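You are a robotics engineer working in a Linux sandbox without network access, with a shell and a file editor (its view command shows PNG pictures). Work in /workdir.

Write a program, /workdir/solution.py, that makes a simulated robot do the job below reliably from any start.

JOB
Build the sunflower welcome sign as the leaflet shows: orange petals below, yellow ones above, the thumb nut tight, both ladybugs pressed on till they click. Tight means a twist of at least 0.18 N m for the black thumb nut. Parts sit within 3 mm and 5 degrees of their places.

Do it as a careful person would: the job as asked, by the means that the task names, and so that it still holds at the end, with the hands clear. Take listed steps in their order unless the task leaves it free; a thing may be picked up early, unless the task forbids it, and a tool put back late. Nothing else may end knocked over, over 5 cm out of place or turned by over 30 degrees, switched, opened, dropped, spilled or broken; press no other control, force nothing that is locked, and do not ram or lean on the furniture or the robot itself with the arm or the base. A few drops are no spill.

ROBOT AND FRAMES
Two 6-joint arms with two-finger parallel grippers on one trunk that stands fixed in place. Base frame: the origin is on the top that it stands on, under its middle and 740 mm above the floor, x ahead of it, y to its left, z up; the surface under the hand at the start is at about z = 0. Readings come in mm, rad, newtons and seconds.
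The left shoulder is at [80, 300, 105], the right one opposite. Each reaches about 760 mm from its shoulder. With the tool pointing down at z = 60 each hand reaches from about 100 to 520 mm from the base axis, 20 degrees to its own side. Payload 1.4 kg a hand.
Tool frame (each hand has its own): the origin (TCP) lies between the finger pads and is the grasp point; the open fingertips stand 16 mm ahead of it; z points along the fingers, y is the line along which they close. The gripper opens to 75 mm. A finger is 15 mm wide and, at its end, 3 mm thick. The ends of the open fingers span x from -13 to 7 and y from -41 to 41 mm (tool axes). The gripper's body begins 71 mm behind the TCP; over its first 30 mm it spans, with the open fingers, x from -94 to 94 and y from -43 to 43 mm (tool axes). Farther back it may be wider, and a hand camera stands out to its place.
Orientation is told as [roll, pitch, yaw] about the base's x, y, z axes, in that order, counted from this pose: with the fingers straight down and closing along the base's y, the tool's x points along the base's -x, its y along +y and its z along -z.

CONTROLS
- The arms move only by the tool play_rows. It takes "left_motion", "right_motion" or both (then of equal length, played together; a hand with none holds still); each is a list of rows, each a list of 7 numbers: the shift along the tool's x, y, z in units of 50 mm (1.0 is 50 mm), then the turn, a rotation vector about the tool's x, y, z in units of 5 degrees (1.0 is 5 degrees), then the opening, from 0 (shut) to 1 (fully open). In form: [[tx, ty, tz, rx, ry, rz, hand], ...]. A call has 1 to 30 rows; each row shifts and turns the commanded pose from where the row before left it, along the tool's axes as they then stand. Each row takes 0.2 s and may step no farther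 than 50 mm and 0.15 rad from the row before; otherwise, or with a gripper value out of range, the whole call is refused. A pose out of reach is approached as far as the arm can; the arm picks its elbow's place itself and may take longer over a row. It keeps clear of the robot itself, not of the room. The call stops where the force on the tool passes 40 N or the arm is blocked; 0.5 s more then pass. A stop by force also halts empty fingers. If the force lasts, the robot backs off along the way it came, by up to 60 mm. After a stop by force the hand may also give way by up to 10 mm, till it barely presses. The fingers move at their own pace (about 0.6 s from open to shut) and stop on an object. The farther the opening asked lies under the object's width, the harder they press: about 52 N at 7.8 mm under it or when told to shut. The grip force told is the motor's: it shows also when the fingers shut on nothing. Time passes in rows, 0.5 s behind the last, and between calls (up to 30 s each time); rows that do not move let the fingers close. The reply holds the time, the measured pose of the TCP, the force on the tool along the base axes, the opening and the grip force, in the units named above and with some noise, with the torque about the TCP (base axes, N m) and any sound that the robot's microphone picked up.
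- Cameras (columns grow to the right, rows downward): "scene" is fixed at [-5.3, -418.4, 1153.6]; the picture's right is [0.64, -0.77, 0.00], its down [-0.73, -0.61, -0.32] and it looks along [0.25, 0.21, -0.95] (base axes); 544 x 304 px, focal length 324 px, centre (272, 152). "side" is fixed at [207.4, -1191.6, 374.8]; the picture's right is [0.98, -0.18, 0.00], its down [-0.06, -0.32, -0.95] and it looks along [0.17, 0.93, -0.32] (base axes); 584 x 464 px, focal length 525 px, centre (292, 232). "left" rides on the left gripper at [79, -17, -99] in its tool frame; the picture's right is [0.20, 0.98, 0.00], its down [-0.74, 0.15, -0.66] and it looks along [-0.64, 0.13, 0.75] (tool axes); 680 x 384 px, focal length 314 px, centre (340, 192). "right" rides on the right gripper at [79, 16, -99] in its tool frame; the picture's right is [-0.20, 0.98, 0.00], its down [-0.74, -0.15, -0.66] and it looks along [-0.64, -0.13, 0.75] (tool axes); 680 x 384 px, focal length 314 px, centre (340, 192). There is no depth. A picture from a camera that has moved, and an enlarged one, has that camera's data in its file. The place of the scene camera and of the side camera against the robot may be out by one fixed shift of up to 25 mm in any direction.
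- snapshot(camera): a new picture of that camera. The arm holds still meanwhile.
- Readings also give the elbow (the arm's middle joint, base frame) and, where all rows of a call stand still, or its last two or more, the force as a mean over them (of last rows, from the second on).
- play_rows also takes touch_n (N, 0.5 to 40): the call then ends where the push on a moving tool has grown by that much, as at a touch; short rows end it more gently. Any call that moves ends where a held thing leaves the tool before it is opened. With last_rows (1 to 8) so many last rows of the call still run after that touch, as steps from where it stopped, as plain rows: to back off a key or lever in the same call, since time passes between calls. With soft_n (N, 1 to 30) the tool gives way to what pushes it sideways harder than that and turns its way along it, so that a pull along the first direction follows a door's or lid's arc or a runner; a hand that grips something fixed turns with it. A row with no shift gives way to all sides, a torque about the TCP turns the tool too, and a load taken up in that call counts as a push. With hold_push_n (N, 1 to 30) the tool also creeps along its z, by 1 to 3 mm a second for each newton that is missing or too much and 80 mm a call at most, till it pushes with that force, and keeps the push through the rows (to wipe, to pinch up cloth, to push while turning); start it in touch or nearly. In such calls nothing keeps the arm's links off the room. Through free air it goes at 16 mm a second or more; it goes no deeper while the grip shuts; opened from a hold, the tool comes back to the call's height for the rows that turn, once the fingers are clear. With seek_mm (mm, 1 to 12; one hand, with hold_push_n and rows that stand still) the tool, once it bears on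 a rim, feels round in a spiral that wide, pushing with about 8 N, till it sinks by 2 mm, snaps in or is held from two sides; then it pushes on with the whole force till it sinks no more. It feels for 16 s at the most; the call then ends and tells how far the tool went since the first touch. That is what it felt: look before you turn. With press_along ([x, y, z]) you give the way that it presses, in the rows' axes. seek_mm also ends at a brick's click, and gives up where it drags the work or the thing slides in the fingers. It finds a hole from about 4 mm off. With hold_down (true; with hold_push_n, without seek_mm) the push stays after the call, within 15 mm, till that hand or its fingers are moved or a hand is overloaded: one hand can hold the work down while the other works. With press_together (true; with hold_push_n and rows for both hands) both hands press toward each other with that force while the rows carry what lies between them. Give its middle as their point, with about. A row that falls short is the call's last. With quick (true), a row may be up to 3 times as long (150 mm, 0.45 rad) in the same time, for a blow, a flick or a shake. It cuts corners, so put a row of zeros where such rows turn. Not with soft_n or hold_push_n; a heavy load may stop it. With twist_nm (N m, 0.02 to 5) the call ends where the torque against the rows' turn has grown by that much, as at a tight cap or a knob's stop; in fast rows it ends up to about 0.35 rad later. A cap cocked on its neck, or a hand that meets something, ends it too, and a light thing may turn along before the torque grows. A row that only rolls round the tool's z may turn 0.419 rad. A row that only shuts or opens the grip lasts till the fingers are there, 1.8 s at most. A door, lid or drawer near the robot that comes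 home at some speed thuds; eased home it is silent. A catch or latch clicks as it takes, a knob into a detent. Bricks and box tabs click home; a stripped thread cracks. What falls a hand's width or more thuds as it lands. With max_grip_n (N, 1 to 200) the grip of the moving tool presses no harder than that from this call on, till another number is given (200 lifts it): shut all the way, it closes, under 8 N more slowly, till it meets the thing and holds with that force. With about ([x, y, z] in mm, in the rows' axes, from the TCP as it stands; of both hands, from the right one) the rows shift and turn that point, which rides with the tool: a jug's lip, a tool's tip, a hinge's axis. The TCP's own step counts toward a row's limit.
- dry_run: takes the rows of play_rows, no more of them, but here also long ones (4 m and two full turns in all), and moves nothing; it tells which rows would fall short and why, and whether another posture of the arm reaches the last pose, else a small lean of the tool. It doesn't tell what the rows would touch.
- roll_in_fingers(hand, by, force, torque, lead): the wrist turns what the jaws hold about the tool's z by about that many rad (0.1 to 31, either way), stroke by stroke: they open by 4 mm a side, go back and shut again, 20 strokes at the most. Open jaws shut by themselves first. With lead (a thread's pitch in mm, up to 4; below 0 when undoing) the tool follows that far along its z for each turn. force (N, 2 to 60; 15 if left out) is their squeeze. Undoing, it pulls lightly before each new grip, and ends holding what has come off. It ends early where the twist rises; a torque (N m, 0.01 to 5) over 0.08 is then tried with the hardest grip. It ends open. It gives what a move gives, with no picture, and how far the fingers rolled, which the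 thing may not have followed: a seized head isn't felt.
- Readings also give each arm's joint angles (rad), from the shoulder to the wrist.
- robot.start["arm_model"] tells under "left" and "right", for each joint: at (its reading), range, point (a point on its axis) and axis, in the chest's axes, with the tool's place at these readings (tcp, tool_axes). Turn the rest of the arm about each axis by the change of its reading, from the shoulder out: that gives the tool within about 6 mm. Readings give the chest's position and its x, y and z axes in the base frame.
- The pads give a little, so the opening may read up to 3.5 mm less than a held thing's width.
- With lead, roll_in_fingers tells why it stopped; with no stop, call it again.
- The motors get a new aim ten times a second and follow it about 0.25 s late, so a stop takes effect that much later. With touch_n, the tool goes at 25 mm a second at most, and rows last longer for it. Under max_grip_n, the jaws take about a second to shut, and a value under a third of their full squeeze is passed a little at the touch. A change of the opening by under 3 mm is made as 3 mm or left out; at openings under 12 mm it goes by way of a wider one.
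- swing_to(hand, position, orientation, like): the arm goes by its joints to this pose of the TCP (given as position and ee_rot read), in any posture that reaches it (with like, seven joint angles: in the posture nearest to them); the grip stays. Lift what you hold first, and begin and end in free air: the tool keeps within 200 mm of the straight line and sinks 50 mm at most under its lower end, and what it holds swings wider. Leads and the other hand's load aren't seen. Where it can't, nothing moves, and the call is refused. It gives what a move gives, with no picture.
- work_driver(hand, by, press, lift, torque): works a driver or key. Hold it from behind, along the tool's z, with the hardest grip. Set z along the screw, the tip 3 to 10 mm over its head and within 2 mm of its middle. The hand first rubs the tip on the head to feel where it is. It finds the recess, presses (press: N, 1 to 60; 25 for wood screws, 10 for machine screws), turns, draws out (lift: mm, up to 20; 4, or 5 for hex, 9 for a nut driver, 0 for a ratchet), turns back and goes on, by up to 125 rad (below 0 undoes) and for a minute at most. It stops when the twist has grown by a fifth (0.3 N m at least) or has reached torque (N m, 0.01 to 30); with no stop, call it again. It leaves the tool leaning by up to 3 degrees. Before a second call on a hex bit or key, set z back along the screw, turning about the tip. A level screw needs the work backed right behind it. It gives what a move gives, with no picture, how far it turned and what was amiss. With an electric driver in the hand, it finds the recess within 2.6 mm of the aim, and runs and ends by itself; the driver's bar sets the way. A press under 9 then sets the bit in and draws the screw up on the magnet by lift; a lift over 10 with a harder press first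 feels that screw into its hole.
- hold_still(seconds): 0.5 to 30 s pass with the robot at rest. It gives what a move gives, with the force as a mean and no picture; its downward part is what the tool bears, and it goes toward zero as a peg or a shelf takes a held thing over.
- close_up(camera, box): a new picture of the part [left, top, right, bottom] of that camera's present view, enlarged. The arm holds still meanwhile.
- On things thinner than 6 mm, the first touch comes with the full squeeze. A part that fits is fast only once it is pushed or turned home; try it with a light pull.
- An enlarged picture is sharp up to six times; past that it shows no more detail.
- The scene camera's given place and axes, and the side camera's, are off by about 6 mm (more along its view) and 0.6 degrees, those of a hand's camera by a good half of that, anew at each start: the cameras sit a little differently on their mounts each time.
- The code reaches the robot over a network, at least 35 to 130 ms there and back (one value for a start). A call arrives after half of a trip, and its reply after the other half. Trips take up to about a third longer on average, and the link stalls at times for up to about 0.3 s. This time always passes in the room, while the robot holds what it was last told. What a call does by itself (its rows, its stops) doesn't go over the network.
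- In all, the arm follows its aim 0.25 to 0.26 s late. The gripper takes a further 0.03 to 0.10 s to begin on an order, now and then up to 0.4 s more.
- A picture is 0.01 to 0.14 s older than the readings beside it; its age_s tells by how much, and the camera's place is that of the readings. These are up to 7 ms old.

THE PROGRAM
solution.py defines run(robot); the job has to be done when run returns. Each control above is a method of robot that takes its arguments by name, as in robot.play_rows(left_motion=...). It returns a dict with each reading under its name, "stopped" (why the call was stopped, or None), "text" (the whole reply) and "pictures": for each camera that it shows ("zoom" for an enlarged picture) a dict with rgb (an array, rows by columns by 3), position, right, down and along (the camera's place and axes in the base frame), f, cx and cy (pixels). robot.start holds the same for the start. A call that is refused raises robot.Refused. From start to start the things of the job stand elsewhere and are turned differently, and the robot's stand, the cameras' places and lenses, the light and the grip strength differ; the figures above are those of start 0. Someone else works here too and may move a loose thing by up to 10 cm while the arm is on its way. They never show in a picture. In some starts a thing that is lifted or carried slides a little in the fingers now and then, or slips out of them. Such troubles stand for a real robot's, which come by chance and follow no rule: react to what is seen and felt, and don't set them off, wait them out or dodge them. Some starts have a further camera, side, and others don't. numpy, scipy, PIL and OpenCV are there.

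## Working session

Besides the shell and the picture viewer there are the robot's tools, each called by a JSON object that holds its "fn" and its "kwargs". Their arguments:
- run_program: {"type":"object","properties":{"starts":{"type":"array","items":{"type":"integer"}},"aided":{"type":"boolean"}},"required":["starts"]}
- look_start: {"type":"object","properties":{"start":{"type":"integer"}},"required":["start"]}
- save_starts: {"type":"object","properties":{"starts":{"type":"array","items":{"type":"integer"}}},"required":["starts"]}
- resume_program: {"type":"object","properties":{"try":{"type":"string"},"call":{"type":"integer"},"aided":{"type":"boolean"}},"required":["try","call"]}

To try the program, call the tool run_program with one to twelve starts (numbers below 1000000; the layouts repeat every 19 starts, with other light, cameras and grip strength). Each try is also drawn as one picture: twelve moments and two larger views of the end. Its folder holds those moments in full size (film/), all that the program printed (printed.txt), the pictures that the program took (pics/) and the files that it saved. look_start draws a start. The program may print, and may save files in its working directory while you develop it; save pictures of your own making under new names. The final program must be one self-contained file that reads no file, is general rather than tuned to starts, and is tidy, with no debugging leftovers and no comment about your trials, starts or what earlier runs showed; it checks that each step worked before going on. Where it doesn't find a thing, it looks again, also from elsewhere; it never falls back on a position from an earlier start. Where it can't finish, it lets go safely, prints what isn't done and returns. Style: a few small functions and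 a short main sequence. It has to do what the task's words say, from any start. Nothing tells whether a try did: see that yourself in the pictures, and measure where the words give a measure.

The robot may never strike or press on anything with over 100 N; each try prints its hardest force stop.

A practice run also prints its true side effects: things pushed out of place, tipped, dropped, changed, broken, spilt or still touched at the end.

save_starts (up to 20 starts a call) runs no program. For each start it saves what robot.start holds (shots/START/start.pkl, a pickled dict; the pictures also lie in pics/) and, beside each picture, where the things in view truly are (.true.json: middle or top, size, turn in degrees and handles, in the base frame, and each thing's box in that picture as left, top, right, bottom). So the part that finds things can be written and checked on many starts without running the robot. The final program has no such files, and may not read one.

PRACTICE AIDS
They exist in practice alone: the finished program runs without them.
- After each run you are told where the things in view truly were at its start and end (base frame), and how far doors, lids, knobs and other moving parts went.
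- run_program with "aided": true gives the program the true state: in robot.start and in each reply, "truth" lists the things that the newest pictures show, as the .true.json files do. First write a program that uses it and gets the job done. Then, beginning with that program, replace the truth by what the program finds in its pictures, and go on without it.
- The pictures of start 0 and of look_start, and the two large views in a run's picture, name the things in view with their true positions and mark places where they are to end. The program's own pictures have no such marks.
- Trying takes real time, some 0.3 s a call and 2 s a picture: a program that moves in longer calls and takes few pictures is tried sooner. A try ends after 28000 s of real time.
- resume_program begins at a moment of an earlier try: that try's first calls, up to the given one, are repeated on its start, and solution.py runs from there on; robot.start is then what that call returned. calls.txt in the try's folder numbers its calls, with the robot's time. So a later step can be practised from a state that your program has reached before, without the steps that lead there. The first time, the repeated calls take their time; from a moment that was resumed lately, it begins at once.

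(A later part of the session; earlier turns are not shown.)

```bash
cd /workdir; cat src/e_job.py
```

```text
# ---------------------------------------------------------------- choosing a way

# The leaflet's steps: the parts, what carries them, and their places on that.
STEPS = [(ORANGE, BOARD, FLOWER @ SIXTHS @ pose(69.85, 0, 16)),
         (STAR, BOARD, [POST @ pose(z=27)]),
         (YELLOW, STAR, SIXTHS @ pose(65.1, 0, 5.9)),
         (DISC, BOARD, [FLOWER @ pose(z=44)]),
         (NUT, BOARD, [FLOWER @ pose(z=72.5)]),
         (LEAF, BOARD, [at @ pose(0.2, 0, 16) for at in TALL_PEGS]),
         (BUG, BOARD, [pose(*at[:2, 3], 27.5) for at in TALL_PEGS])]
Take = namedtuple('Take', 'cost arm part grip opening')     # with opening 0 it is a tug
TIP = DOWN @ pose(-1.5, 0, -15.6)   # the tool, its fingertips at the origin
SPARE = 11                          # how much wider than a part the fingers open
NUT_OPENING = 58                    # how wide they open to go back round the nut
CHEAP = 3.5                         # no detour over the table costs less
TUG = 90                            # how far a part out of reach is drawn nearer at a time,
HOVER = 22                          # and how high the fingertips stand before that


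class Place(namedtuple('Place', 'carrier offset')):
    """A part's pose on something that carries it."""

    @property
    def T(self):
        return self.carrier.T @ self.offset


def open_places(bench, kind, carried_by, offsets):
    """The places of a step that are still empty, in all the turns that the part allows."""
    carrier = next(thing for thing in bench.sign() if thing.kind is carried_by)
    taken = [part.T for part in bench.seated(kind)]
    turns = symmetries(kind)[::6 if len(kind.turns) == 1 else 1]
    return [Place(carrier, offset @ turn) for offset in offsets for turn in turns
            if all(apart(carrier.T @ offset, T)[0] > 20 for T in taken)]


def grasp(kind, heading, tilt, along=0, up=0, lean=0):
    """The tool's pose, in a part's frame, with its fingertips at the sides of the part."""
    _, x, z = kind.grip
    middle = pose(x + along, 0, z + up + 4.5 * np.abs(np.sin(tilt)), rz=heading)
    return middle @ pose(x=4 * np.sin(tilt), rx=lean) @ pose(ry=-tilt) @ TIP


def grasps(kind):
    """The grasps that hold a part squarely."""
    headings = [0, pi] if kind in BLADES else np.arange(12) * pi / 6
    return grasp(kind, *grid(headings, [-0.4, -0.28, -0.15, 0, 0.2, 0.4, 0.55, 0.68]))


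def rough_grasps(kind, opening, dice):
    """Many grasps that are good enough to fetch a part from far or from an awkward place, and their flaws."""
    heading, tilt, along, up, lean = dice.uniform((-1, -0.45, -1, 0, -1), (1, 0.8, 1, 1, 1), (4000, 5)).T
    if kind in BLADES:
        askew, along = heading * (opening - kind.grip[0] - 6) / 30, along * 18
        heading = askew + pi * (np.arange(len(heading)) % 2)
    else:
        askew, along, heading = 0, along * 2, heading * pi
    lean = lean * 5 / opening
    flaw = 3 * np.abs(askew) + np.abs(along) / 10 + up + 6 * np.abs(lean)
    return grasp(kind, heading, tilt, along, 5 * up, lean), flaw


def rate(bench, arm, tools, opening, rise=None):
    """What it costs to bring the tool to each pose, along its axis or from so high above;
    inf where that cannot be done. After setbacks the costs are jumbled, so that other ways get tried."""
    cost = np.full(tools.shape[:-2], np.inf)
    fine = arm.radius(tools @ pose(z=-186)) < 610
    ends = [pose(z=4) @ tools[fine], tools[fine] @ BACK if rise is None else pose(z=rise) @ tools[fine]]
    q, ok = arm.solve(np.array(ends))
    ok &= q[..., 2] > arm.limits[0, 2] + (0.28 if rise else 0)
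    for refused in arm.refused:
        ok &= np.abs(q[0] - refused)[:, :5].max(1) > 0.1
    fine[fine] = ok = ok.all(0) & (np.abs(q[0] - q[1]).max(1) < 0.8)
    if fine.any():
        q, tools = q[:, ok], tools[fine]
        room = arm.room(np.linspace(*q, 3), opening, bench.things(), load=False).min(0)
        margin = np.minimum(q - arm.limits[0], arm.limits[1] - q).min((0, 2))
        radius = arm.radius(tools @ pose(z=-100))
        cost[fine] = np.where(room < 2.5, np.inf, 8 * (1 + tools[:, 2, 2]) + 0.3 * (5.5 - room).clip(0)
                              + 5 * (0.3 - margin).clip(0) + 8 * (0.85 - q[0, :, 2]).clip(0)
                              + (200 - radius).clip(0) / 20 + radius / 1000)
    return cost + bench.dice.uniform(0, max(bench.setbacks - 1, 0), cost.shape)


def seat_costs(bench, arm, kind, places, grips):
    """What it costs to seat a part in each of the places, held in each of the grips."""
    goals = np.array([place.T for place in places])
    return (4 if kind in SMALL else 2) * rate(bench, arm, goals[:, None] @ grips, kind.grip[0] + 6, kind.entry + 16)


def table_costs(bench, arm, kind, spots):
    """What it costs to take or leave a part at each of the spots, in each of its grasps."""
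    return rate(bench, arm, spots[:, None] @ grasps(kind), kind.grip[0] + SPARE)


def free_of(things, kind, poses):
    """How far a part at each of the poses would stay from the things, up to 20 mm."""
    return clearance(carry(poses, footprint(kind) + [0, 0, 4]), things, 20).min(-1)


def free_spots(bench, kind):
    """Many free poses for a part on the table."""
    x, y, turn = bench.dice.uniform((100, -700, -pi), (560, 400, pi), (4000, 3)).T
    poses = pose(x, y, rz=turn)
    poses = poses[bench.on_table(poses[:, :3, 3])]
    return poses[free_of(bench.things(), kind, poses) > 14]


def some_of(spots):
    """Those of the spots that lie between the arms, and a few of the others."""
    central = np.argsort(np.abs(spots[:, 1, 3]))[:70]
    return spots[np.union1d(central, np.arange(len(spots))[:50])]


def onward(tables, rest):
    """What it costs to bring a part on from each spot, from its table costs and the arms' rest."""
    return 2 + np.min([(tables[arm] + rest[arm]).min(1) for arm in tables], 0)


def prospects(bench, kind, places, detours):
    """For each arm and each grasp, the rest of the cost of seating a part so held."""
    rest = {arm: seat_costs(bench, arm, kind, places, grasps(kind)).min(0) for arm in bench.arms}
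    if detours:
        spots = some_of(free_spots(bench, kind))
        tables = {arm: table_costs(bench, arm, kind, spots) for arm in bench.arms}
        for _ in range(detours):
            further = onward(tables, rest)[:, None]
            rest = {arm: np.minimum(rest[arm], (tables[arm] + further).min(0, initial=np.inf)) for arm in rest}
    return rest


def best_take(bench, parts, grips, opening, rest):
    takes = [(rate(bench, arm, part.T @ grips, opening) + rest[arm], arm, part) for arm in bench.arms for part in parts]
    costs, arm, part = min(takes, key=lambda take: take[0].min())
    return Take(costs.min(), arm, part, grips[costs.argmin()], opening)


def pull(tool, share=1):
    """The motion of a tug, or of a share of it: over the table, back along the fingers."""
    return pose(*np.multiply.outer(-tool[:2, 2], share) * TUG / norm(tool[:2, 2]))


def best_tug(bench, arm, part):
    """The best way to lay the shut fingers flat on a part, so as to draw it nearer to the arm."""
    low, high = (25 - 0.8 * part.kind.solids[0].radius, -0.7, 0.4, 1.3), (28, 0.7, 1.05, 1.85)
    out, heading, tilt, roll = bench.dice.uniform(low, high, (3000, 4)).T
    tips = pose(*part.T[:2, 3], rz=arm.bearing(part.T) + heading) @ pose(out, 0, HOVER, ry=-tilt)
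    tools = tips @ pose(rz=roll * (-1) ** np.arange(len(roll))) @ TIP @ pose(x=5)
    costs = rate(bench, arm, tools, 0) + (28 - out) / 8
    others, takes = [thing for thing in bench.things() if thing is not part], []
    for k in np.argsort(costs)[:min(80, np.isfinite(costs).sum())]:
        way = pull(tools[k], np.linspace(0, 1, 7))
        q, ok = arm.solve(pose(z=5 - HOVER) @ way @ tools[k])
        if ok.all() and arm.room(q, 0, others).min() > 0:
            cost = costs[k] + (10 - free_of(others, part.kind, way[1:] @ part.T).min()).clip(0)
            takes.append(Take(cost, arm, part, inv(part.T) @ tools[k], 0))
    return min(takes, key=lambda take: take.cost, default=Take(np.inf, arm, part, None, 0))


def choose_take(bench, kind, places):
    """The best way to pick up a part of the kind, a stray one first; None if there is none."""
    parts, width = bench.strays or [part for part in bench.loose if part.kind is kind], kind.grip[0]
    if not parts:
        return None
    for detours, enough in ((0, CHEAP), (2, np.inf)):
        take = best_take(bench, parts, grasps(kind), width + SPARE, prospects(bench, kind, places, detours))
        if take.cost < enough:
            return take
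    for opening in (width + SPARE, min(width + 29, 74)):
        grips, flaw = rough_grasps(kind, opening, bench.dice)
        take = best_take(bench, parts, grips, opening, dict.fromkeys(bench.arms, flaw))
        if take.cost < np.inf and (bench.strays or bench.setbacks % 3 < 2):
            return take
    take = min((best_tug(bench, arm, part) for arm in bench.arms for part in parts), key=lambda take: take.cost)
    return take if take.cost < np.inf else None


def choose_place(bench, arm, places):
    """Where the held part is to go: one of the places, or a spot on the table from which it gets there."""
    kind, grip = arm.held.kind, inv(arm.grip)
    costs = seat_costs(bench, arm, kind, places, grip[None])[:, 0] if places else np.zeros(0)
    if arm.held.support < 0.55 or arm.held.tries >= 2:
        costs += np.inf
    if costs.min(initial=np.inf) < CHEAP - 1:
        return places[costs.argmin()]
    spots = free_spots(bench, kind)
    for drop in (0, 8, 16):
        fit_for = rate(bench, arm, pose(z=drop) @ spots @ grip, arm.width + SPARE) < np.inf
        if fit_for.any():
            spots = some_of(spots[fit_for])
            detour = rate(bench, arm, pose(z=drop) @ spots @ grip, arm.width + SPARE)
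            if places:
                tables = {other: table_costs(bench, other, kind, spots) for other in bench.arms}
                detour += np.minimum(onward(tables, prospects(bench, kind, places, 1)), 20 + arm.radius(spots) / 50)
            places = places + [Place(TABLE, pose(z=drop) @ spot) for spot in spots]
            costs = np.r_[costs, detour]
            break
    if costs.min(initial=np.inf) == np.inf:
        raise Setback(f'there is no place for the {kind.name}')
    return places[costs.argmin()]
```

```bash
cd /workdir; cat src/f_do.py; cat src/g_run.py; cat src/dbg.py; cat src/e_full.py
```

```text
# ---------------------------------------------------------------- handling the parts

def reach(bench, arm, before, tool):
    """Brings the tool to the pose before, if it can go on from there to the other."""
    if apart(before, arm.tool(arm.q))[0] > 100:
        arm.error = pose()
    (first, second), ok = arm.solve(np.array([before, tool]), margin=0.04)
    if not ok.all():
        raise Setback('the pose is out of reach')
    if not bench.go(arm, first, second):
        arm.refused.append(second)
        raise Setback('the robot is in its own way')


def approach(bench, take):
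    """Brings the hand before the part; gives the part as it is seen from there."""
    arm, kind, before = take.arm, take.part.kind, take.part.T
    tool = before @ take.grip
    arm.set_opening(take.opening)
    reach(bench, arm, tool @ BACK, pose(z=4) @ tool)
    arm.settle(tool @ BACK)
    bench.look(arm)
    if take.opening and take.part in bench.loose:       # only a tug may go by an earlier picture
        bench.loose.remove(take.part)
    for part in bench.strays or bench.loose:
        shift, turn = apart(before, part.T @ symmetries(kind))
        if part.kind is kind and part.support > 0.5 and shift.min() < 15 and turn.min() < 0.2:
            part.T = part.T @ symmetries(kind)[turn.argmin()]
            return part
    bench.lost = take.part if bench.strays else None
    raise Setback(f'the {kind.name} is not where it was')


def pick(bench, take):
    """Takes a part and lifts it."""
    arm, part = take.arm, approach(bench, take)
    tool = part.T @ take.grip
    above = pose(z=4) @ tool @ pose(z=-11)
    if arm.room(arm.straight(pose(z=4) @ tool, 10), take.opening, bench.things()).min() < 0:
        raise Setback(f'something lies in the way to the {part.kind.name}')
    arm.settle(above, within=2.5)
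    if (np.abs(twist(inv(above) @ arm.tool(arm.q))[:3]) > (9, (take.opening - part.kind.grip[0]) / 3, 9)).any():
        arm.refused.append(arm.solve(tool)[0])
        raise Setback(f'the hand does not get right above the {part.kind.name}')
    arm.glide(pose(z=2) @ tool)
    arm.settle(tool, within=3)
    arm.grip = inv(arm.tool(arm.q)) @ part.T
    arm.grip[1, 3] = inv(take.grip)[1, 3]
    (bench.strays or bench.loose).remove(part)
    arm.set_opening(0, max_grip_n=200)
    if not 0.65 * part.kind.grip[0] < arm.width < take.opening - 5:
        bench.lost = part
        raise Setback(f'the fingers did not get the {part.kind.name}')
    arm.held, part.tries, part.clicked = part, 0, False
    arm.lift()


def tug(bench, take):
    """Draws a part over the table towards the arm, with the shut fingers laid on it."""
    arm, part = take.arm, approach(bench, take)
    tool = part.T @ take.grip
    arm.settle(tool, within=3)
    arm.glide(pose(z=3 - HOVER) @ tool)
    arm.play(arm.straight(pose(z=-5 - HOVER) @ pull(tool) @ tool, 5) - arm.sag)
    part.T, bench.strays = pull(tool) @ part.T, []
    arm.glide(pose(z=10) @ pull(tool) @ tool)
    arm.set_opening(75)
    arm.settle(pull(tool) @ tool @ BACK)
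    bench.look(arm)


def let_go(arm):
    """Opens the fingers a little and draws them off."""
    arm.held = None
    arm.set_opening(arm.width + 9)
    arm.glide(arm.tool(arm.q) @ BACK, 8, FADE[-3:])


def look_at_load(bench, arm):
    """Measures the part in the fingers, also if it has turned or slid there; tells whether it shows."""
    part, grip = arm.held, arm.grip
    view = bench.look(arm)
    if part.support < 0.7:
        tool = arm.tool(arm.q)
        slide, pitch, turn = grid([-10, 0, 10], [0] if part.kind in SMALL else [-0.25, 0, 0.25],
                                  np.linspace(-0.7, 0.7, 5) if part.kind in BLADES else [0])
        trials = [part.T, *(tool @ pose(ry=pitch) @ grip @ pose(x=slide, rz=turn))]
        guess = best_fit([view], part.kind, trials, bench.things(), 2 * np.array(HELD), (16, 8, 4, 2))
        if guess.support > max(0.55, part.support + 0.12 * (part.kind in SMALL)):
            part.support, arm.grip = guess.support, inv(tool) @ guess.T
        elif part.support <= 0.55:
            arm.grip = grip
        part.T = tool @ arm.grip
    return part.support > 0.55


def put_down(bench, arm, goal):
    """Lays the held part on the table."""
    part = arm.held
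    reach(bench, arm, goal @ inv(arm.grip) @ BACK, pose(z=4) @ goal @ inv(arm.grip))
    arm.settle(goal @ inv(arm.grip) @ BACK)
    look_at_load(bench, arm)
    if free_of(bench.things(), part.kind, goal) < 4:
        raise Setback('something lies where the part was to go')
    arm.glide(pose(z=-1) @ goal @ inv(arm.grip))
    part.T = pose(z=-goal[2, 3]) @ goal
    bench.loose.append(part)
    let_go(arm)


def line_up(bench, arm, place):
    """Brings the held part right above its pegs."""
    part, entry = arm.held, arm.held.kind.entry
    for attempt, height in enumerate([entry + 15] + [entry + 4] * 3):
        arm.settle(place.T @ pose(z=height) @ inv(arm.grip))
        if not look_at_load(bench, arm):
            raise Setback(f'the {part.kind.name} does not show in the fingers')
        if bench.board.support < 0.5:
            bench.board_lost = True
            raise Setback('the board does not show')
        x, y, _, rx, ry, _ = twist(inv(place.T) @ part.T)
        if attempt and np.hypot(x, y) < 1.2 and np.hypot(rx, ry) < 0.02:
            return
    if apart(place.T @ pose(z=height), part.T)[0] > 4:
        arm.refused.append(arm.solve(place.T @ inv(arm.grip))[0])
        raise Setback(f'the {part.kind.name} does not get right above its place')


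def sink(arm, goal):
    """Lowers the held part till it meets something; gives its height over the goal."""
    level = height = (inv(goal) @ arm.held.T)[2, 3]
    while level > -2 and height < level + 3.5:
        level = max(level - 9, -2)
        arm.glide(goal @ pose(z=level) @ inv(arm.grip), 2.5, FADE[-4:])
        height = (inv(goal) @ arm.held.T)[2, 3]
    return height


def lower(arm, goal):
    """Lowers the held part over its pegs. Where it meets their tips, it is lifted and tried
    a little aside, along a spiral. Tells whether it is down."""
    entry = height = arm.held.kind.entry
    for k in range(12):
        aim = goal @ pose(rz=2.4 * k) @ pose(0.8 * np.sqrt(k), rz=0.015 * np.sin(1.7 * k) - 2.4 * k)
        if k:
            arm.settle(aim @ pose(z=min(height, entry + 2) + 3) @ inv(arm.grip))
        height = sink(arm, aim)
        if height < min(3.5, entry / 2.2):
            return True
    return False


def press_on(arm):
    """Presses the held ladybug on till it clicks."""
    for force in (20, 30):
        if not arm.held.clicked:
            arm.press(force)
    if not arm.held.clicked:
        raise Setback('the ladybug does not click')


def misfit(part, place):
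    """About how far the rim of a part lies from where it should."""
    step = twist(inv(place.T) @ part.T)
    return norm(step[:3]) + part.kind.solids[0].radius * norm(step[3:5] if len(part.kind.turns) == 1 else step[3:])


def admit(bench, places):
    """Counts the stray part to the sign if it sits in one of the places; tells whether it does."""
    for part in bench.strays:
        place = min(places, key=partial(misfit, part))
        if part.support > 0.55 and misfit(part, place) < 5.5 and (part.clicked or part.kind is not BUG):
            part.T, bench.strays = place.T, []
            bench.placed.append(part)
            place.carrier.riders.append(part)
            return True
    return False


def seat(bench, arm, place):
    """Puts the held part over its pegs, and checks that it sits there."""
    part = arm.held
    reach(bench, arm, place.T @ pose(z=part.kind.entry + 18) @ inv(arm.grip), place.T @ inv(arm.grip))
    part.goal, part.tries = place.T, part.tries + 1
    line_up(bench, arm, place)
    if not lower(arm, place.T):
        bench.unsettle(2, 0.01)
        raise Setback(f'the {part.kind.name} does not go down')
    if part.kind is BUG:
        press_on(arm)
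    part.T, bench.strays, bench.lost = place.T, [part], part
    let_go(arm)
    bench.look(arm)
    if not admit(bench, [place]):
        raise Setback(f'the {part.kind.name} may not sit right')
    bench.lost = None


def add_part(bench, step, count):
    """Makes the next move towards so many parts of a step on the sign; tells whether they are there."""
    kind, places = step[0], open_places(bench, *step)
    holder = next((arm for arm in bench.arms if arm.held), None)
    if holder:
        look_at_load(bench, holder)
        place = choose_place(bench, holder, places)
        if place.carrier is TABLE:
            put_down(bench, holder, place.T)
        else:
            seat(bench, holder, place)
    elif not admit(bench, places):
        take = choose_take(bench, kind, places)
        if take:
            (pick if take.opening else tug)(bench, take)
        else:
            bench.search(kind)
    return len(bench.seated(kind)) >= count


def stroke(bench, arm, span):
    """Postures in which the open hand turns clockwise round the nut, by the span or as far as it can."""
    axis = bench.board.T @ FLOWER @ pose(z=69)
    turns = arm.bearing(axis) + np.linspace(span, -span, 31) / 2
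    q, ok = arm.solve(pose(*axis[:3, 3], rz=turns) @ TIP, margin=0.1)
    ok &= arm.room(q, NUT_OPENING, bench.things()) > 1
    runs = np.split(np.arange(len(ok)), np.flatnonzero(np.diff(ok)) + 1)
    return q[max(runs, key=lambda run: ok[run].sum())] if ok.any() else q[:0]


def turn_nut(bench, span, squeeze, torque):
    """Gives the nut one stroke; tells whether it is down on the disc and took the torque (N m)."""
    arm = max(bench.arms, key=lambda arm: len(stroke(bench, arm, span)))
    arm.set_opening(NUT_OPENING)
    for height in (4, 0):
        path = stroke(bench, arm, span)
        if len(path) < 8:
            raise Setback('there is no room to turn the nut')
        start = arm.tool(path[0])
        if height:
            reach(bench, arm, pose(z=15) @ start, start)
        arm.settle(pose(z=height) @ start)
        if height:
            bench.look(arm)
    arm.set_opening(0, max_grip_n=squeeze)
    if abs(arm.width - NUT.grip[0]) > 5:
        raise Setback('the fingers did not get the nut')
    stopped = arm.drive(path, twist_nm=torque)
    if not stopped:
        arm.anchor()
    arm.set_opening(NUT_OPENING)
    return stopped and bench.seated(NUT)[0].T[2, 3] < 70.5


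def recover(bench):
    """Frees the hands from the work, and finds again whatever is in doubt."""
    for arm in bench.arms:
        if arm.held and (arm.width < 10 or arm.held.clicked and arm.held.kind is BUG):
            bench.lost, arm.held = arm.held, None
        if not arm.held and not arm.opening:
            arm.set_opening(max(arm.width + 9, 15))
        if bench.setbacks and arm.room(arm.q, arm.width, bench.things()) < 8:
            arm.lift(30)
    if bench.board_lost:
        bench.take_bearings()
    if bench.lost:
        bench.hunt(bench.lost)
        bench.lost = None


def persist(bench, task, patience=24):
    """Works at a task till it tells that it is done, or the patience ends; tells which."""
    bench.setbacks = 0
    for _ in range(patience):
        try:
            recover(bench)
            if task(bench):
                return True
        except (Setback, bench.robot.Refused) as setback:
            print('Trying again:', setback)
            bench.setbacks += 1
    return False
def clear_hands(bench):
    """Lays down whatever is still held, and parks both arms."""
    for arm in bench.arms:
        if arm.held:
            put_down(bench, arm, choose_place(bench, arm, []).T)
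    for arm in bench.arms:
        bench.park(arm)
    return True


def tasks():
    """The name and the work of each task, in the leaflet's order."""
    for step in STEPS:
        kind, _, offsets = step
        for count in range(1, len(offsets) + 1):
            yield f'{kind.name} {count}', partial(add_part, step=step, count=count)
        if kind is NUT:
            yield 'screwing the nut down', partial(turn_nut, span=3.6, squeeze=15, torque=0.12)
            yield 'tightening the nut', partial(turn_nut, span=0.45, squeeze=200, torque=0.25)


def run(robot):
    bench, left = Bench(robot), dict(tasks())
    for name, task in tasks():
        if not persist(bench, task):
            break
        del left[name]
    if not persist(bench, clear_hands, patience=4):
        left['clearing the hands'] = None
    print('Not done: ' + ', '.join(left) if left else 'The sign is built.')


# ---- development only
import time, pickle, builtins
np.set_printoptions(precision=2, suppress=True, linewidth=200)
_n = [0]; _B = [None]; CAP = [2600]
_log = open('log.txt', 'w')
def print(*a):
    builtins.print(*a, file=_log, flush=True)
def now(): return max(a.reply['time'] for a in _B[0].arms) if _B[0] else 0
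def draw(view, things, scene, name):
    im = view.rgb[..., ::-1].astype(np.uint8).copy()
    for t in things:
        o = outline(view, t, scene + view.blockers)
        for p in o[1]: cv2.circle(im, tuple(int(x) for x in p + .5), 0, (255, 255, 0) if t.support > .55 else (255, 0, 255), -1)
    cv2.imwrite(name, im[::-1, ::-1])
def tw(T): return (twist(T) * [1, 1, 1, 57.3, 57.3, 57.3]).round(1)
def xyt(T): return np.r_[T[:3, 3], 57.3 * np.arccos(np.clip(T[2, 2], -1, 1)), 57.3 * np.arctan2(T[1, 0], T[0, 0])].round()
_fit = fit
def fit(views, things, known, slacks, reaches, shared=0):
    r = _fit(views, things, known, slacks, reaches, shared)
    if tuple(reaches[-2:]) == (2, 2) or tuple(reaches[-2:]) == (3, 2):
        _n[0] += 1
        draw(views[0], things, things + known, f'f{_n[0]:03d}.jpg')
        print(f'   fit{_n[0]}', *[(s.used * [1, 1, 1, 57.3, 57.3, 57.3]).round(1) for s in slacks[:2]], ' '.join(f'{t.kind.name[:2]}{t.support:.2f}/{t.edges:.0f}' for t in things if t.edges))
    return r
def wrap(owner, name, before=None, after=None):
    get, put = (owner.__getitem__, owner.__setitem__) if isinstance(owner, dict) else (partial(getattr, owner), partial(setattr, owner))
    f = get(name)
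    def g(*a, **k):
        if before: before(*a, **k)
        r = f(*a, **k)
        if after: after(r, *a, **k)
        return r
    put(name, g)
G = globals()
wrap(G, 'pick', lambda b, t: print(f'{t.part.kind.name} {t.arm.side} cost {t.cost:.1f}', xyt(t.part.T), 'r', int(t.arm.radius(t.part.T)), 'grip', xyt(t.grip @ inv(TIP)), 'open', t.opening, 't', now()),
     lambda r, b, t: print('    width', t.arm.width, 'grip', xyt(inv(t.arm.grip) @ inv(TIP))))
wrap(G, 'seat', lambda b, a, p: print('  seat', xyt(p.T), 'grip', xyt(inv(a.grip) @ inv(TIP)), round(a.held.support, 2), 't', now()))
wrap(G, 'put_down', lambda b, a, T: print('  ferry', xyt(T), 'grip', xyt(inv(a.grip) @ inv(TIP)), round(a.held.support, 2), 't', now()))
wrap(G, 'line_up', None, lambda r, b, a, p: print('    lined', tw(inv(p.T) @ a.held.T), round(a.held.support, 2), (a.sag * 1000).round()))
wrap(G, 'lower', None, lambda r, a, T: print('    down', r, tw(inv(T) @ a.held.T), a.reply[a.side + '_force']))
wrap(G, 'sink', None, lambda r, a, T: print('      sink', tw(inv(T) @ a.held.T), a.reply[a.side + '_force'], now()))
wrap(G, 'tug', lambda b, t: print(f'TUG {t.part.kind.name} {t.arm.side} cost {t.cost:.1f}', xyt(t.part.T), 't', now()))
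wrap(Arm, 'drive', None, lambda r, a, p, **k: print('    stroke', r, len(p), k, 'J6', p[0, 5].round(2), a.q[5].round(2), 'T', a.reply[a.side + '_ft_torque'], 'nut', tw(inv(_B[0].board.T @ FLOWER) @ _B[0].seated(NUT)[0].T)[:3], round(_B[0].seated(NUT)[0].support, 2), xyt(_B[0].board.T), now()))
wrap(G, 'admit', lambda b, P: [print('    sits', round(min(misfit(p, q) for q in P), 1), tw(inv(min(P, key=partial(misfit, p)).T) @ p.T), round(p.support, 2), int(p.edges)) for p in b.strays])
wrap(Arm, 'press', None, lambda r, a, f, **k: print('    PRESS', f, a.held.clicked, now()))
wrap(Bench, 'search', lambda b, k: print('  SEARCH', k.name, now()))
wrap(Bench, 'take_bearings', None, lambda r, b: print('  BEARINGS', [sum(t.kind is k for t in b.loose) for k in PARTS], xyt(b.board.T), [(a.bias[12:] * 1000).round() for a in b.arms], now()))
def _stray(r, views, part, known, dice):
    _n[0] += 1
    print(f'  HUNT{_n[0]}', part.kind.name, xyt(part.T), '->', xyt(r.T), round(r.support, 2), int(r.edges), now())
    for k, v in enumerate(views): draw(v, [r], [r] + known, f'f{_n[0]:03d}_{k}.jpg')
    _P(open(f'hunt{_n[0]}.pkl', 'wb')).dump(([(v.rgb.astype(np.uint8), v.T, v.f, v.middle, v.blockers) for v in views], part, known))
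wrap(G, 'find_stray', None, _stray)
wrap(Arm, 'settle', None, lambda r, a, T, within=np.inf: within < 99 and apart(T, a.tool(a.q))[0] > within and print('    UNSETTLED', (a.tool(a.q) - T)[:3, 3]))

class TimeUp(Exception): pass
class Counted:
    def __init__(self, robot, n=0): self._r, self._n = robot, n
    def __getattr__(self, name):
        value = getattr(self._r, name)
        if name in ('start', 'Refused'): return value
        def call(**kw):
            self._n += 1
            r = value(**kw)
            if name == 'dry_run' and 'short' in r['text'] and not QUIET: print('    DRY', r['text'][:200])
            return r
        return call
QUIET = False
class _P(pickle.Pickler):
    def persistent_id(self, o):
        if isinstance(o, Counted): return 'ROBOT'
        if isinstance(o, type) and globals().get(o.__name__) is o: return o.__name__
        if isinstance(o, Kind) or o is TABLE:
            for k, v in globals().items():
                if v is o: return k
def checkpoint(bench):
    for arm in bench.arms:
        arm.reply = {k: v for k, v in arm.reply.items() if k != 'pictures'}
    sights = [arm.sight for arm in bench.arms]
    for v in sights: v.rgb = v.linear = v.unlike = None
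    _P(open(f'ck{bench.robot._n}.pkl', 'wb')).dump((bench, bench.robot._scene))
    print('== checkpoint', bench.robot._n)
def _before_recover(bench):
    checkpoint(bench)
    if now() > CAP[0]: raise TimeUp()
wrap(G, 'recover', _before_recover)
def unpickle(path, counted=None):
    class U(pickle.Unpickler):
        def persistent_load(self, pid): return counted if pid == 'ROBOT' else globals()[pid]
    return U(open(path, 'rb')).load()
def restore(robot, path):
    counted = Counted(robot, int(path.split('ck')[-1][:-4]))
    bench, counted._scene = unpickle(path, counted)
    robot.start.setdefault('pictures', {})['scene'] = counted._scene
    _B[0] = bench
    return bench
def begin(robot):
    if RESUME: return restore(robot, RESUME)
    counted = Counted(robot); counted._scene = robot.start['pictures']['scene']
    _B[0] = Bench(counted)
    return _B[0]

def snap(robot, arm, tag):
    ims = []
    for cam in ('scene', 'side', arm.side):
        try: ims.append(robot.snapshot(camera=cam)['pictures'][cam]['rgb'][..., ::-1])
        except Exception: pass
    h = max(i.shape[0] for i in ims)
    cv2.imwrite(f's{tag}.jpg', np.hstack([np.pad(i, ((0, h - len(i)), (0, 0), (0, 0))) for i in ims]))
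def _after_read(r, self, reply):
    text = reply.get('text', '')
    if 'heard' in text: print('    HEARD', text.partition('heard')[2][:40].split('\n')[0], reply['time'])
    if (reply.get('stopped') and 'sank' not in reply['stopped']) or 'out of reach' in text:
        print('    STOP', reply['time'], reply['stopped'], 'tool', xyt(self.tool(self.q) @ inv(TIP)), 'q', self.q.round(2), 'F', reply[self.side + '_force'], text[text.find('out of reach'):][:200].replace('\n', ' | '))
        if 'force' in str(reply['stopped']) or 'blocked' in str(reply['stopped']): snap(self.robot, self, int(reply['time']))
wrap(Arm, 'read', None, _after_read)
def do_step(bench, step):
    for count in range(1 + sum(p.kind is step[0] for p in bench.placed), len(step[2]) + 1):
        if not persist(bench, partial(add_part, step=step, count=count)):
            print('GAVE UP', step[0].name)
            return False
    return True
RESUME = None
_Bench = Bench
def run_full(robot):
    bench = begin(robot)
    todo = list(tasks())
    if RESUME:
        done = len(bench.placed) + 2 * any(p.kind is LEAF for p in bench.placed)
        todo = todo[done:]
    try:
        while todo and persist(bench, todo[0][1]):
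            print('DONE', todo.pop(0)[0], now())
        print('CLEAR', persist(bench, clear_hands, patience=4))
    except TimeUp: print('TIME UP')
    checkpoint(bench)
    import resource
    builtins.print('left:', len(todo), [n for n, _ in todo[:1]], 'robot s', now(), 'cpu', round(time.process_time()), 'MB', resource.getrusage(0).ru_maxrss // 1024)
run = run_full
```

```bash
cd /workdir; ls runs | tail -14; cat lg.sh; cat ed.py; cat ld.py; d=$(ls -d runs/030*7*/ | head -3); echo $d
```

```text
029_start5
029_start8
030_start0
030_start1
030_start10
030_start13
030_start2
030_start3
030_start4
030_start5
030_start6
030_start7
030_start8
030_start9
#!/bin/bash
grep -v -e '^   fit' -e checkpoint -e '^chest' -e 'joints allow a turn.*\]$' $1/log.txt | uniq | sed -E 's/time: [0-9.]+ \| right_position.*(elbow: [^|]*\|)//; s/the commanded pose is now the measured one//; s/chest axes: \[\[[^|]*\]\]//; s/chest position: [^|]*\|//; s/ +/ /g' | cut -c1-${2:-200}
def sub(f,a,b):
    s=open(f).read(); assert s.count(a)==1,(f,a,s.count(a)); open(f,'w').write(s.replace(a,b))
def between(f,a,b,new):
    s=open(f).read(); i=s.index(a); j=s.index(b,i) if b else len(s); open(f,'w').write(s[:i]+new+s[j:])
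A,B,C,D,E_,F=[f'src/{n}.py' for n in 'a_shapes b_vision c_arm d_bench e_job f_do'.split()]
import runpy, types, os, pickle, numpy as np
def world(sol):
    cwd=os.getcwd(); os.chdir('/workdir/tmp')
    g={}; exec(compile(open(os.path.join(cwd,sol)).read(),sol,'exec'),g); os.chdir(cwd)
    import builtins; g['print']=builtins.print
    return g
class R: start={}
def ck(g,path): return g['restore'](R(),path)
runs/030_start7/
```

```bash
cd /workdir; ./lg.sh runs/030_start7 330 | grep -v -e sink -e lined -e sits -e '    down' -e '    width' | tail -75
```

```text
 down True [ 0.9 0.2 2.1 -0. -0.1 -0. ] [0.5, 1.2, 0.3]
DONE orange petal 2 230.1
orange petal left cost 2.1 [ 261. 301. -0. 0. -127.] r 201 grip [ -6. 0. 3. 11. 180.] open 56 t 230.1
 width 43.9 grip [ -6. 0. 3. 11. 180.]
 ferry [141. 41. 0. 0. 107.] grip [ -6. -0. 3. 11. 180.] 0.95 t 265.1
orange petal right cost 0.9 [141. 41. 0. 0. 107.] r 350 grip [-5. 0. 2. 0. 0.] open 56 t 293.6
 width 43.9 grip [-5. 0. 4. 0. -0.]
 seat [ 322. -231. 16. 0. -92.] grip [-6. -0. 4. 1. 0.] 0.88 t 331.2
 down True [-0.2 0.6 0.8 0. 0.1 -0. ] [0.4, -0.5, 1.2]
DONE orange petal 3 363.2
orange petal right cost 2.2 [ 511. -192. 0. 0. 64.] r 463 grip [-4. 0. 3. 11. 0.] open 56 t 363.2
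 width 43.9 grip [-4. 0. 4. 11. -0.]
 seat [327. -91. 16. 0. 88.] grip [-3. 0. 4. 11. 0.] 0.96 t 395.0
 down True [ 0.2 -0.1 0.2 0.3 -0.2 0. ] [-0.6, 0.9, 0.7]
DONE orange petal 4 422.0
orange petal right cost 3.0 [382. 125. 0. 0. 32.] r 533 grip [-3. 0. 4. 23. 0.] open 56 t 422.0
 width 43.9 grip [-1. -0. 4. 24. -0.]
 seat [ 387. -128. 16. 0. 28.] grip [-1. -0. 3. 23. -1.] 0.97 t 456.5
 down True [ 0.1 0.2 0. 0. -0.1 0.1] [0.8, -0.4, 0.1]
DONE orange petal 5 483.7
orange petal right cost 4.7 [ 129. -211. -0. 0. -81.] r 112 grip [ -5. -0. 5. 19. -179.] open 56 t 483.7
 DRY right hand would fall short: row 12 (row 12: the arm would meet the robot's body; short by 4.0 mm and 0.0 rad; no clear posture reaches the last pose from here; it does with the tool turned by [-0.262
Trying again: the robot is in its own way
orange petal right cost 4.8 [ 129. -211. -0. 0. -81.] r 112 grip [ -5. -0. 4. 10. 180.] open 56 t 492.3
 DRY right hand would fall short: row 12 (row 12: the arm would meet the robot's body; short by 12.0 mm and 0.0 rad; no clear posture reaches the last pose from here; it does with the tool turned by [-0.20
Trying again: the robot is in its own way
TUG orange petal left cost 1.4 [ 129. -211. -0. 0. -81.] t 499.5
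 DRY left hand would fall short: row 12 (row 12: the arm would meet the robot's body; short by 17.0 mm and 0.0 rad; no clear posture reaches the last pose from here; it does with the tool turned by [-0.262
Trying again: the robot is in its own way
orange petal right cost 5.4 [ 129. -211. -0. 0. -81.] r 112 grip [ -4. 0. 7. 16. -171.] open 56 t 525.4
 DRY right hand would fall short: row 12 (row 12: the arm would meet the robot's body; short by 22.0 mm and 0.0 rad; no clear posture reaches the last pose from here; it does with the tool turned by [-0.22
Trying again: the robot is in its own way
orange petal right cost 5.3 [ 129. -211. -0. 0. -81.] r 112 grip [ -1. 0. 5. 26. -177.] open 56 t 533.1
 DRY right hand would fall short: row 12 (row 12: the arm would meet the robot's body; short by 6.0 mm and 0.0 rad; no clear posture reaches the last pose from here; it does with the tool turned by [-0.262
Trying again: the robot is in its own way
TUG orange petal left cost 2.1 [ 129. -211. -0. 0. -81.] t 540.1
 DRY left hand would fall short: row 12 (row 12: the arm would meet the robot's body; short by 5.0 mm and 0.0 rad; another posture of the arm reaches the last pose)
Trying again: the robot is in its own way
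orange petal right cost 6.1 [ 129. -211. -0. 0. -81.] r 112 grip [ -5. -0. 7. 7. 179.] open 56 t 561.3
 DRY right hand would fall short: row 12 (row 12: the arm would meet the robot's body; short by 37.0 mm and 0.0 rad; no clear posture reaches the last pose from here; it does with the tool turned by [-0.41
Trying again: the robot is in its own way
orange petal right cost 5.8 [ 129. -211. -0. 0. -81.] r 112 grip [-12. -0. 7. 3. 178.] open 56 t 568.6
 DRY right hand would fall short: row 12 (row 12: the arm would meet the robot's body; short by 14.0 mm and 0.0 rad; no clear posture reaches the last pose from here; it does with the tool turned by [-0.26
Trying again: the robot is in its own way
TUG orange petal left cost 1.8 [ 129. -211. -0. 0. -81.] t 574.6
 DRY left hand would fall short: row 12 (row 12: the arm would meet the robot's body; short by 16.0 mm and 0.0 rad; another posture of the arm reaches the last pose)
Trying again: the robot is in its own way
orange petal left cost 6.7 [ 129. -211. -0. 0. -81.] r 515 grip [-13. -0. 9. 46. -3.] open 56 t 595.4
 DRY left hand would fall short: row 12 (row 12: the arm would meet the robot's body; short by 26.0 mm and 0.0 rad; no clear posture reaches the last pose from here)
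Trying again: the robot is in its own way
orange petal right cost 6.8 [ 129. -211. -0. 0. -81.] r 112 grip [ 1. -0. 5. 8. -172.] open 56 t 603.5
 DRY right hand would fall short: row 12 (row 12: the arm would meet the robot's body; short by 23.0 mm and 0.0 rad; no clear posture reaches the last pose from here; it does with the tool turned by [-0.08
Trying again: the robot is in its own way
TUG orange petal left cost 2.5 [ 129. -211. -0. 0. -81.] t 610.9
 UNSETTLED [ 0.9 -1.5 3.08]
TUG orange petal left cost 1.8 [ 127. -187. 0. 0. -81.] t 684.5
orange petal left cost 15.2 [ 128. -172. -0. 0. -80.] r 477 grip [-3. 0. 4. 32. 0.] open 56 t 746.2
 STOP 768.6 None tool [ 126. -166. 8. 31. -80.] q [1.43 0.46 1.69 0.4 1.56 0.03] F [-0.9, 3.4, 0.5] out of reach, approached as far as the arm can: row 7 (row 7: the arm would meet the robot's body; short by 3.0 mm and 0.017 rad) | right_position: [184.0, -540.2, 134.9] | right_ee_rot: [-0.01, -0.035, -
Trying again: the arm fell short
orange petal right cost 24.4 [ 128. -172. 0. 0. -80.] r 144 grip [ -3. -0. 4. 23. 180.] open 56 t 771.8
 width 43.9 grip [ -3. 0. 4. 23. 180.]
 ferry [ 183. -601. 0. 0. 18.] grip [ -3. 0. 5. 23. -180.] 0.76 t 815.4
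orange petal right cost 8.1 [ 183. -601. 0. 0. 18.] r 324 grip [-4. 0. 3. 11. 0.] open 56 t 848.1
 width 43.9 grip [-3. 0. 3. 11. -0.]
 ferry [256. 28. 0. 0. 149.] grip [-5. -0. 3. 11. -1.] 0.98 t 883.1
orange petal right cost 8.0 [256. 28. 0. 0. 149.] r 381 grip [ -8. 0. 5. 39. 180.] open 56 t 912.8
 width 43.8 grip [ -9. 0. 6. 39. 180.]
 ferry [ 135. -604. 0. 0. 108.] grip [ -9. -0. 6. 39. 180.] 0.97 t 948.5
orange petal right cost 8.0 [ 135. -604. 0. 0. 108.] r 312 grip [ -4. -0. 3. 9. 180.] open 56 t 979.6
 width 43.9 grip [ -5. 0. 5. 8. 180.]
 ferry [267. 24. 0. 0. 170.] grip [ -6. 0. 5. 8. 180.] 0.86 t 1009.5
orange petal right cost 7.6 [267. 24. 0. 0. 170.] r 384 grip [-7. 0. 4. 23. 0.] open 56 t 1039.8
 width 43.9 grip [-5. 0. 4. 23. -0.]
 ferry [250. 49. 0. 0. -55.] grip [-6. 0. 5. 22. 0.] 0.89 t 1074.8
CLEAR True
```

```bash
cd /workdir; for d in runs/030_*; do echo "== $d"; ./lg.sh $d 150 | grep -v -e sink -e lined -e sits -e ' down' -e DRY -e 'own way' | awk '/TUG/ || (/cost/ && ($0 !~ /(11|23|32|39|16|9|0)\. +-?(0|180|30|60|90|120|150)\.\] open (56|57.5|46|59|43|34)/)) {print; n=2; next} n>0 {print "      " $0; n--}' | head -40; done 2>&1 | cut -c1-170
```

```text
== runs/030_start0
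TUG leaf right cost 3.5 [ 619. -657. 0. 0. 76.] t 2188.2
leaf right cost 3.5 [ 533. -607. 0. 0. 81.] r 563 grip [-7. -0. 7. 26. 1.] open 57.5 t 2234.6
       width 46.2 grip [-8. -0. 8. 26. 1.]
       ferry [ 104. -500. 0. 0. -5.] grip [-8. -0. 7. 30. -1.] 0.66 t 2280.1
== runs/030_start1
star plate right cost 5.5 [ 607. -655. 0. 0. 41.] r 652 grip [ 2. -3. 14. 46. -76.] open 46 t 562.5
       width 30.2 grip [ 2. -3. 12. 46. -76.]
       ferry [146. -44. 0. 0. 99.] grip [ 2. -3. 12. 46. -60.] 0.81 t 617.3
== runs/030_start10
TUG leaf right cost 3.9 [ 560. -752. 0. 0. -129.] t 2055.9
leaf right cost 4.9 [ 469. -699. 0. 0. -127.] r 571 grip [-2. 1. 7. 36. 35.] open 74 t 2108.7
       width 45.8 grip [-1. 2. 9. 36. 35.]
       ferry [ 168. -531. 0. 0. -23.] grip [ 7. 3. 9. 36. 14.] 0.97 t 2152.1
TUG ladybug right cost 5.1 [ 679. -567. -0. 0. 0.] t 2323.6
      ladybug right cost 4.5 [ 544. -527. -0. 0. -0.] r 534 grip [ 1. 1. 3. 16. -150.] open 34 t 2381.2
       width 21.8 grip [ 1. 1. 6. 16. -150.]
== runs/030_start13
yellow petal right cost 5.1 [ 18. -121. -0. 0. 90.] r 183 grip [-6. -0. 4. 21. -0.] open 56 t 1225.4
       width 44.1 grip [-5. 0. 6. 21. -0.]
       seat [ 356. -171. 33. 0. 4.] grip [-6. -0. 6. 21. -0.] 0.96 t 1262.2
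leaf right cost 8.0 [ 457. -753. 0. 0. 39.] r 601 grip [ 3. -2. 7. 43. -36.] open 74 t 1945.0
      Trying again: the fingers did not get the leaf
       HUNT135 leaf [ 463. -743. 0. 0. 38.] -> [ 508. -752. 0. 3. 161.] 0.68 275 1993.6
leaf right cost 6.1 [ 508. -752. 0. 3. 161.] r 636 grip [ 6. 0. 6. 45. 177.] open 57.5 t 1993.6
      Trying again: the fingers did not get the leaf
       HUNT140 leaf [ 507. -752. 1. 1. 162.] -> [ 508. -761. 0. 17. 167.] 0.11 395 2049.8
TUG leaf right cost 4.1 [ 541. -780. -0. 0. -50.] t 2049.8
       UNSETTLED [ 0.64 -0.57 3.71]
TUG leaf right cost 3.4 [ 523. -765. 0. 0. -50.] t 2108.3
      leaf right cost 11.8 [ 454. -710. 0. 0. -50.] r 568 grip [-3. 0. 4. 32. 0.] open 57.5 t 2152.4
      Trying again: the leaf is not where it was
== runs/030_start2
orange petal right cost 2.5 [ 493. -165. -0. 0. 171.] r 453 grip [ 9. -0. 5. 10. -179.] open 56 t 344.6
      Trying again: the orange petal is not where it was
      orange petal right cost 2.1 [ 515. -188. 0. 0. -90.] r 468 grip [-5. 0. 2. 0. 0.] open 56 t 363.4
orange petal right cost 5.8 [ 602. 16. 0. 0. -102.] r 626 grip [ -4. 2. 7. 44. 142.] open 74 t 438.3
       UNSETTLED [-0.87 -1.42 -3.72]
      Trying again: the fingers did not get the orange petal
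orange petal left cost 6.4 [ 655. 40. 0. 0. -162.] r 649 grip [ 3. 2. 6. 45. 142.] open 74 t 507.9
      Trying again: the fingers did not get the orange petal
       HUNT54 orange petal [ 655. 38. 0. 0. -162.] -> [ 660. 39. 10. 11. -170.] 0.11 342 587.5
TUG orange petal left cost 4.7 [693. 12. 0. 0. 146.] t 587.5
TUG orange petal left cost 3.4 [661. 25. -0. 0. 143.] t 640.2
       UNSETTLED [-1.95 1.31 -2.16]
      orange petal left cost 9.5 [601. 56. -0. 0. 145.] r 593 grip [ -8. 0. 5. 39. 180.] open 56 t 693.6
yellow petal left cost 2.9 [556. 188. -0. 0. 80.] r 508 grip [-5. -0. 3. 13. 6.] open 56 t 1410.8
       width 44.4 grip [-4. 0. 5. 13. 6.]
       ferry [ 152. -113. 0. 0. 25.] grip [-4. -0. 5. 13. 7.] 0.94 t 1463.0
leaf right cost 5.2 [ 652. -562. 0. 0. 176.] r 647 grip [ 10. 0. 5. 44. 174.] open 57.5 t 2205.6
       UNSETTLED [-0.24 -0.91 3.83]
       width 43.3 grip [ 10. 0. 9. 45. 174.]
== runs/030_start3
orange petal left cost 4.0 [621. 258. -0. 0. 107.] r 562 grip [-3. -0. 5. 20. 8.] open 56 t 537.5
       width 44.5 grip [-3. -0. 6. 20. 8.]
       ferry [189. 124. 0. 0. 178.] grip [-3. 0. 5. 18. 8.] 0.76 t 571.4
thumb nut right cost 1.5 [ 333. -67. 76. 42. -164.] r 358 grip [ -1. -0. 7. 44. -176.] open 43 t 1682.6
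       width 30.8 grip [ -3. -0. 7. 44. -176.]
       ferry [ 142. -36. 0. 0. -126.] grip [ -1. -1. 7. 44. -176.] 0.72 t 1738.1
== runs/030_start4
== runs/030_start5
orange petal left cost 3.6 [607. 35. 0. 0. 121.] r 607 grip [ -10. -0. 6. 42. -177.] open 56 t 491.0
       width 43.9 grip [ -10. -0. 5. 42. -177.]
       ferry [183. 19. 0. 0. 145.] grip [ -9. -1. 6. 42. -177.] 0.93 t 535.5
leaf right cost 5.0 [ 417. -791. 0. 0. 179.] r 606 grip [ -6. 0. 9. 46. 175.] open 57.5 t 1956.0
       width 46.0 grip [ -6. 0. 10. 46. 175.]
       ferry [171. 9. 0. 0. -32.] grip [ -5. 0. 10. 46. 176.] 1.0 t 2001.7
leaf right cost 7.4 [ 526. -729. 0. 0. -91.] r 633 grip [-2. 0. 5. 45. 5.] open 57.5 t 2117.1
       width 46.5 grip [-2. 0. 6. 45. 5.]
       ferry [171. -26. 0. 0. 28.] grip [-1. 1. 6. 45. 6.] 0.95 t 2161.6
== runs/030_start6
== runs/030_start7
orange petal right cost 4.7 [ 129. -211. -0. 0. -81.] r 112 grip [ -5. -0. 5. 19. -179.] open 56 t 483.7
      orange petal right cost 4.8 [ 129. -211. -0. 0. -81.] r 112 grip [ -5. -0. 4. 10. 180.] open 56 t 492.3
TUG orange petal left cost 1.4 [ 129. -211. -0. 0. -81.] t 499.5
orange petal right cost 5.4 [ 129. -211. -0. 0. -81.] r 112 grip [ -4. 0. 7. 16. -171.] open 56 t 525.4
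orange petal right cost 5.3 [ 129. -211. -0. 0. -81.] r 112 grip [ -1. 0. 5. 26. -177.] open 56 t 533.1
TUG orange petal left cost 2.1 [ 129. -211. -0. 0. -81.] t 540.1
orange petal right cost 6.1 [ 129. -211. -0. 0. -81.] r 112 grip [ -5. -0. 7. 7. 179.] open 56 t 561.3
orange petal right cost 5.8 [ 129. -211. -0. 0. -81.] r 112 grip [-12. -0. 7. 3. 178.] open 56 t 568.6
TUG orange petal left cost 1.8 [ 129. -211. -0. 0. -81.] t 574.6
orange petal left cost 6.7 [ 129. -211. -0. 0. -81.] r 515 grip [-13. -0. 9. 46. -3.] open 56 t 595.4
orange petal right cost 6.8 [ 129. -211. -0. 0. -81.] r 112 grip [ 1. -0. 5. 8. -172.] open 56 t 603.5
TUG orange petal left cost 2.5 [ 129. -211. -0. 0. -81.] t 610.9
       UNSETTLED [ 0.9 -1.5 3.08]
TUG orange petal left cost 1.8 [ 127. -187. 0. 0. -81.] t 684.5
      orange petal left cost 15.2 [ 128. -172. -0. 0. -80.] r 477 grip [-3. 0. 4. 32. 0.] open 56 t 746.2
       STOP 768.6 None tool [ 126. -166. 8. 31. -80.] q [1.43 0.46 1.69 0.4 1.56 0.03] F [-0.9, 3.4, 0.5] out of reach, approached as far as the arm can: ro
== runs/030_start8
orange petal right cost 3.2 [105. -72. 0. 0. 20.] r 232 grip [13. 0. 2. 2. 8.] open 56 t 925.0
      Trying again: the orange petal is not where it was
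       SEARCH orange petal 950.8
== runs/030_start9
```

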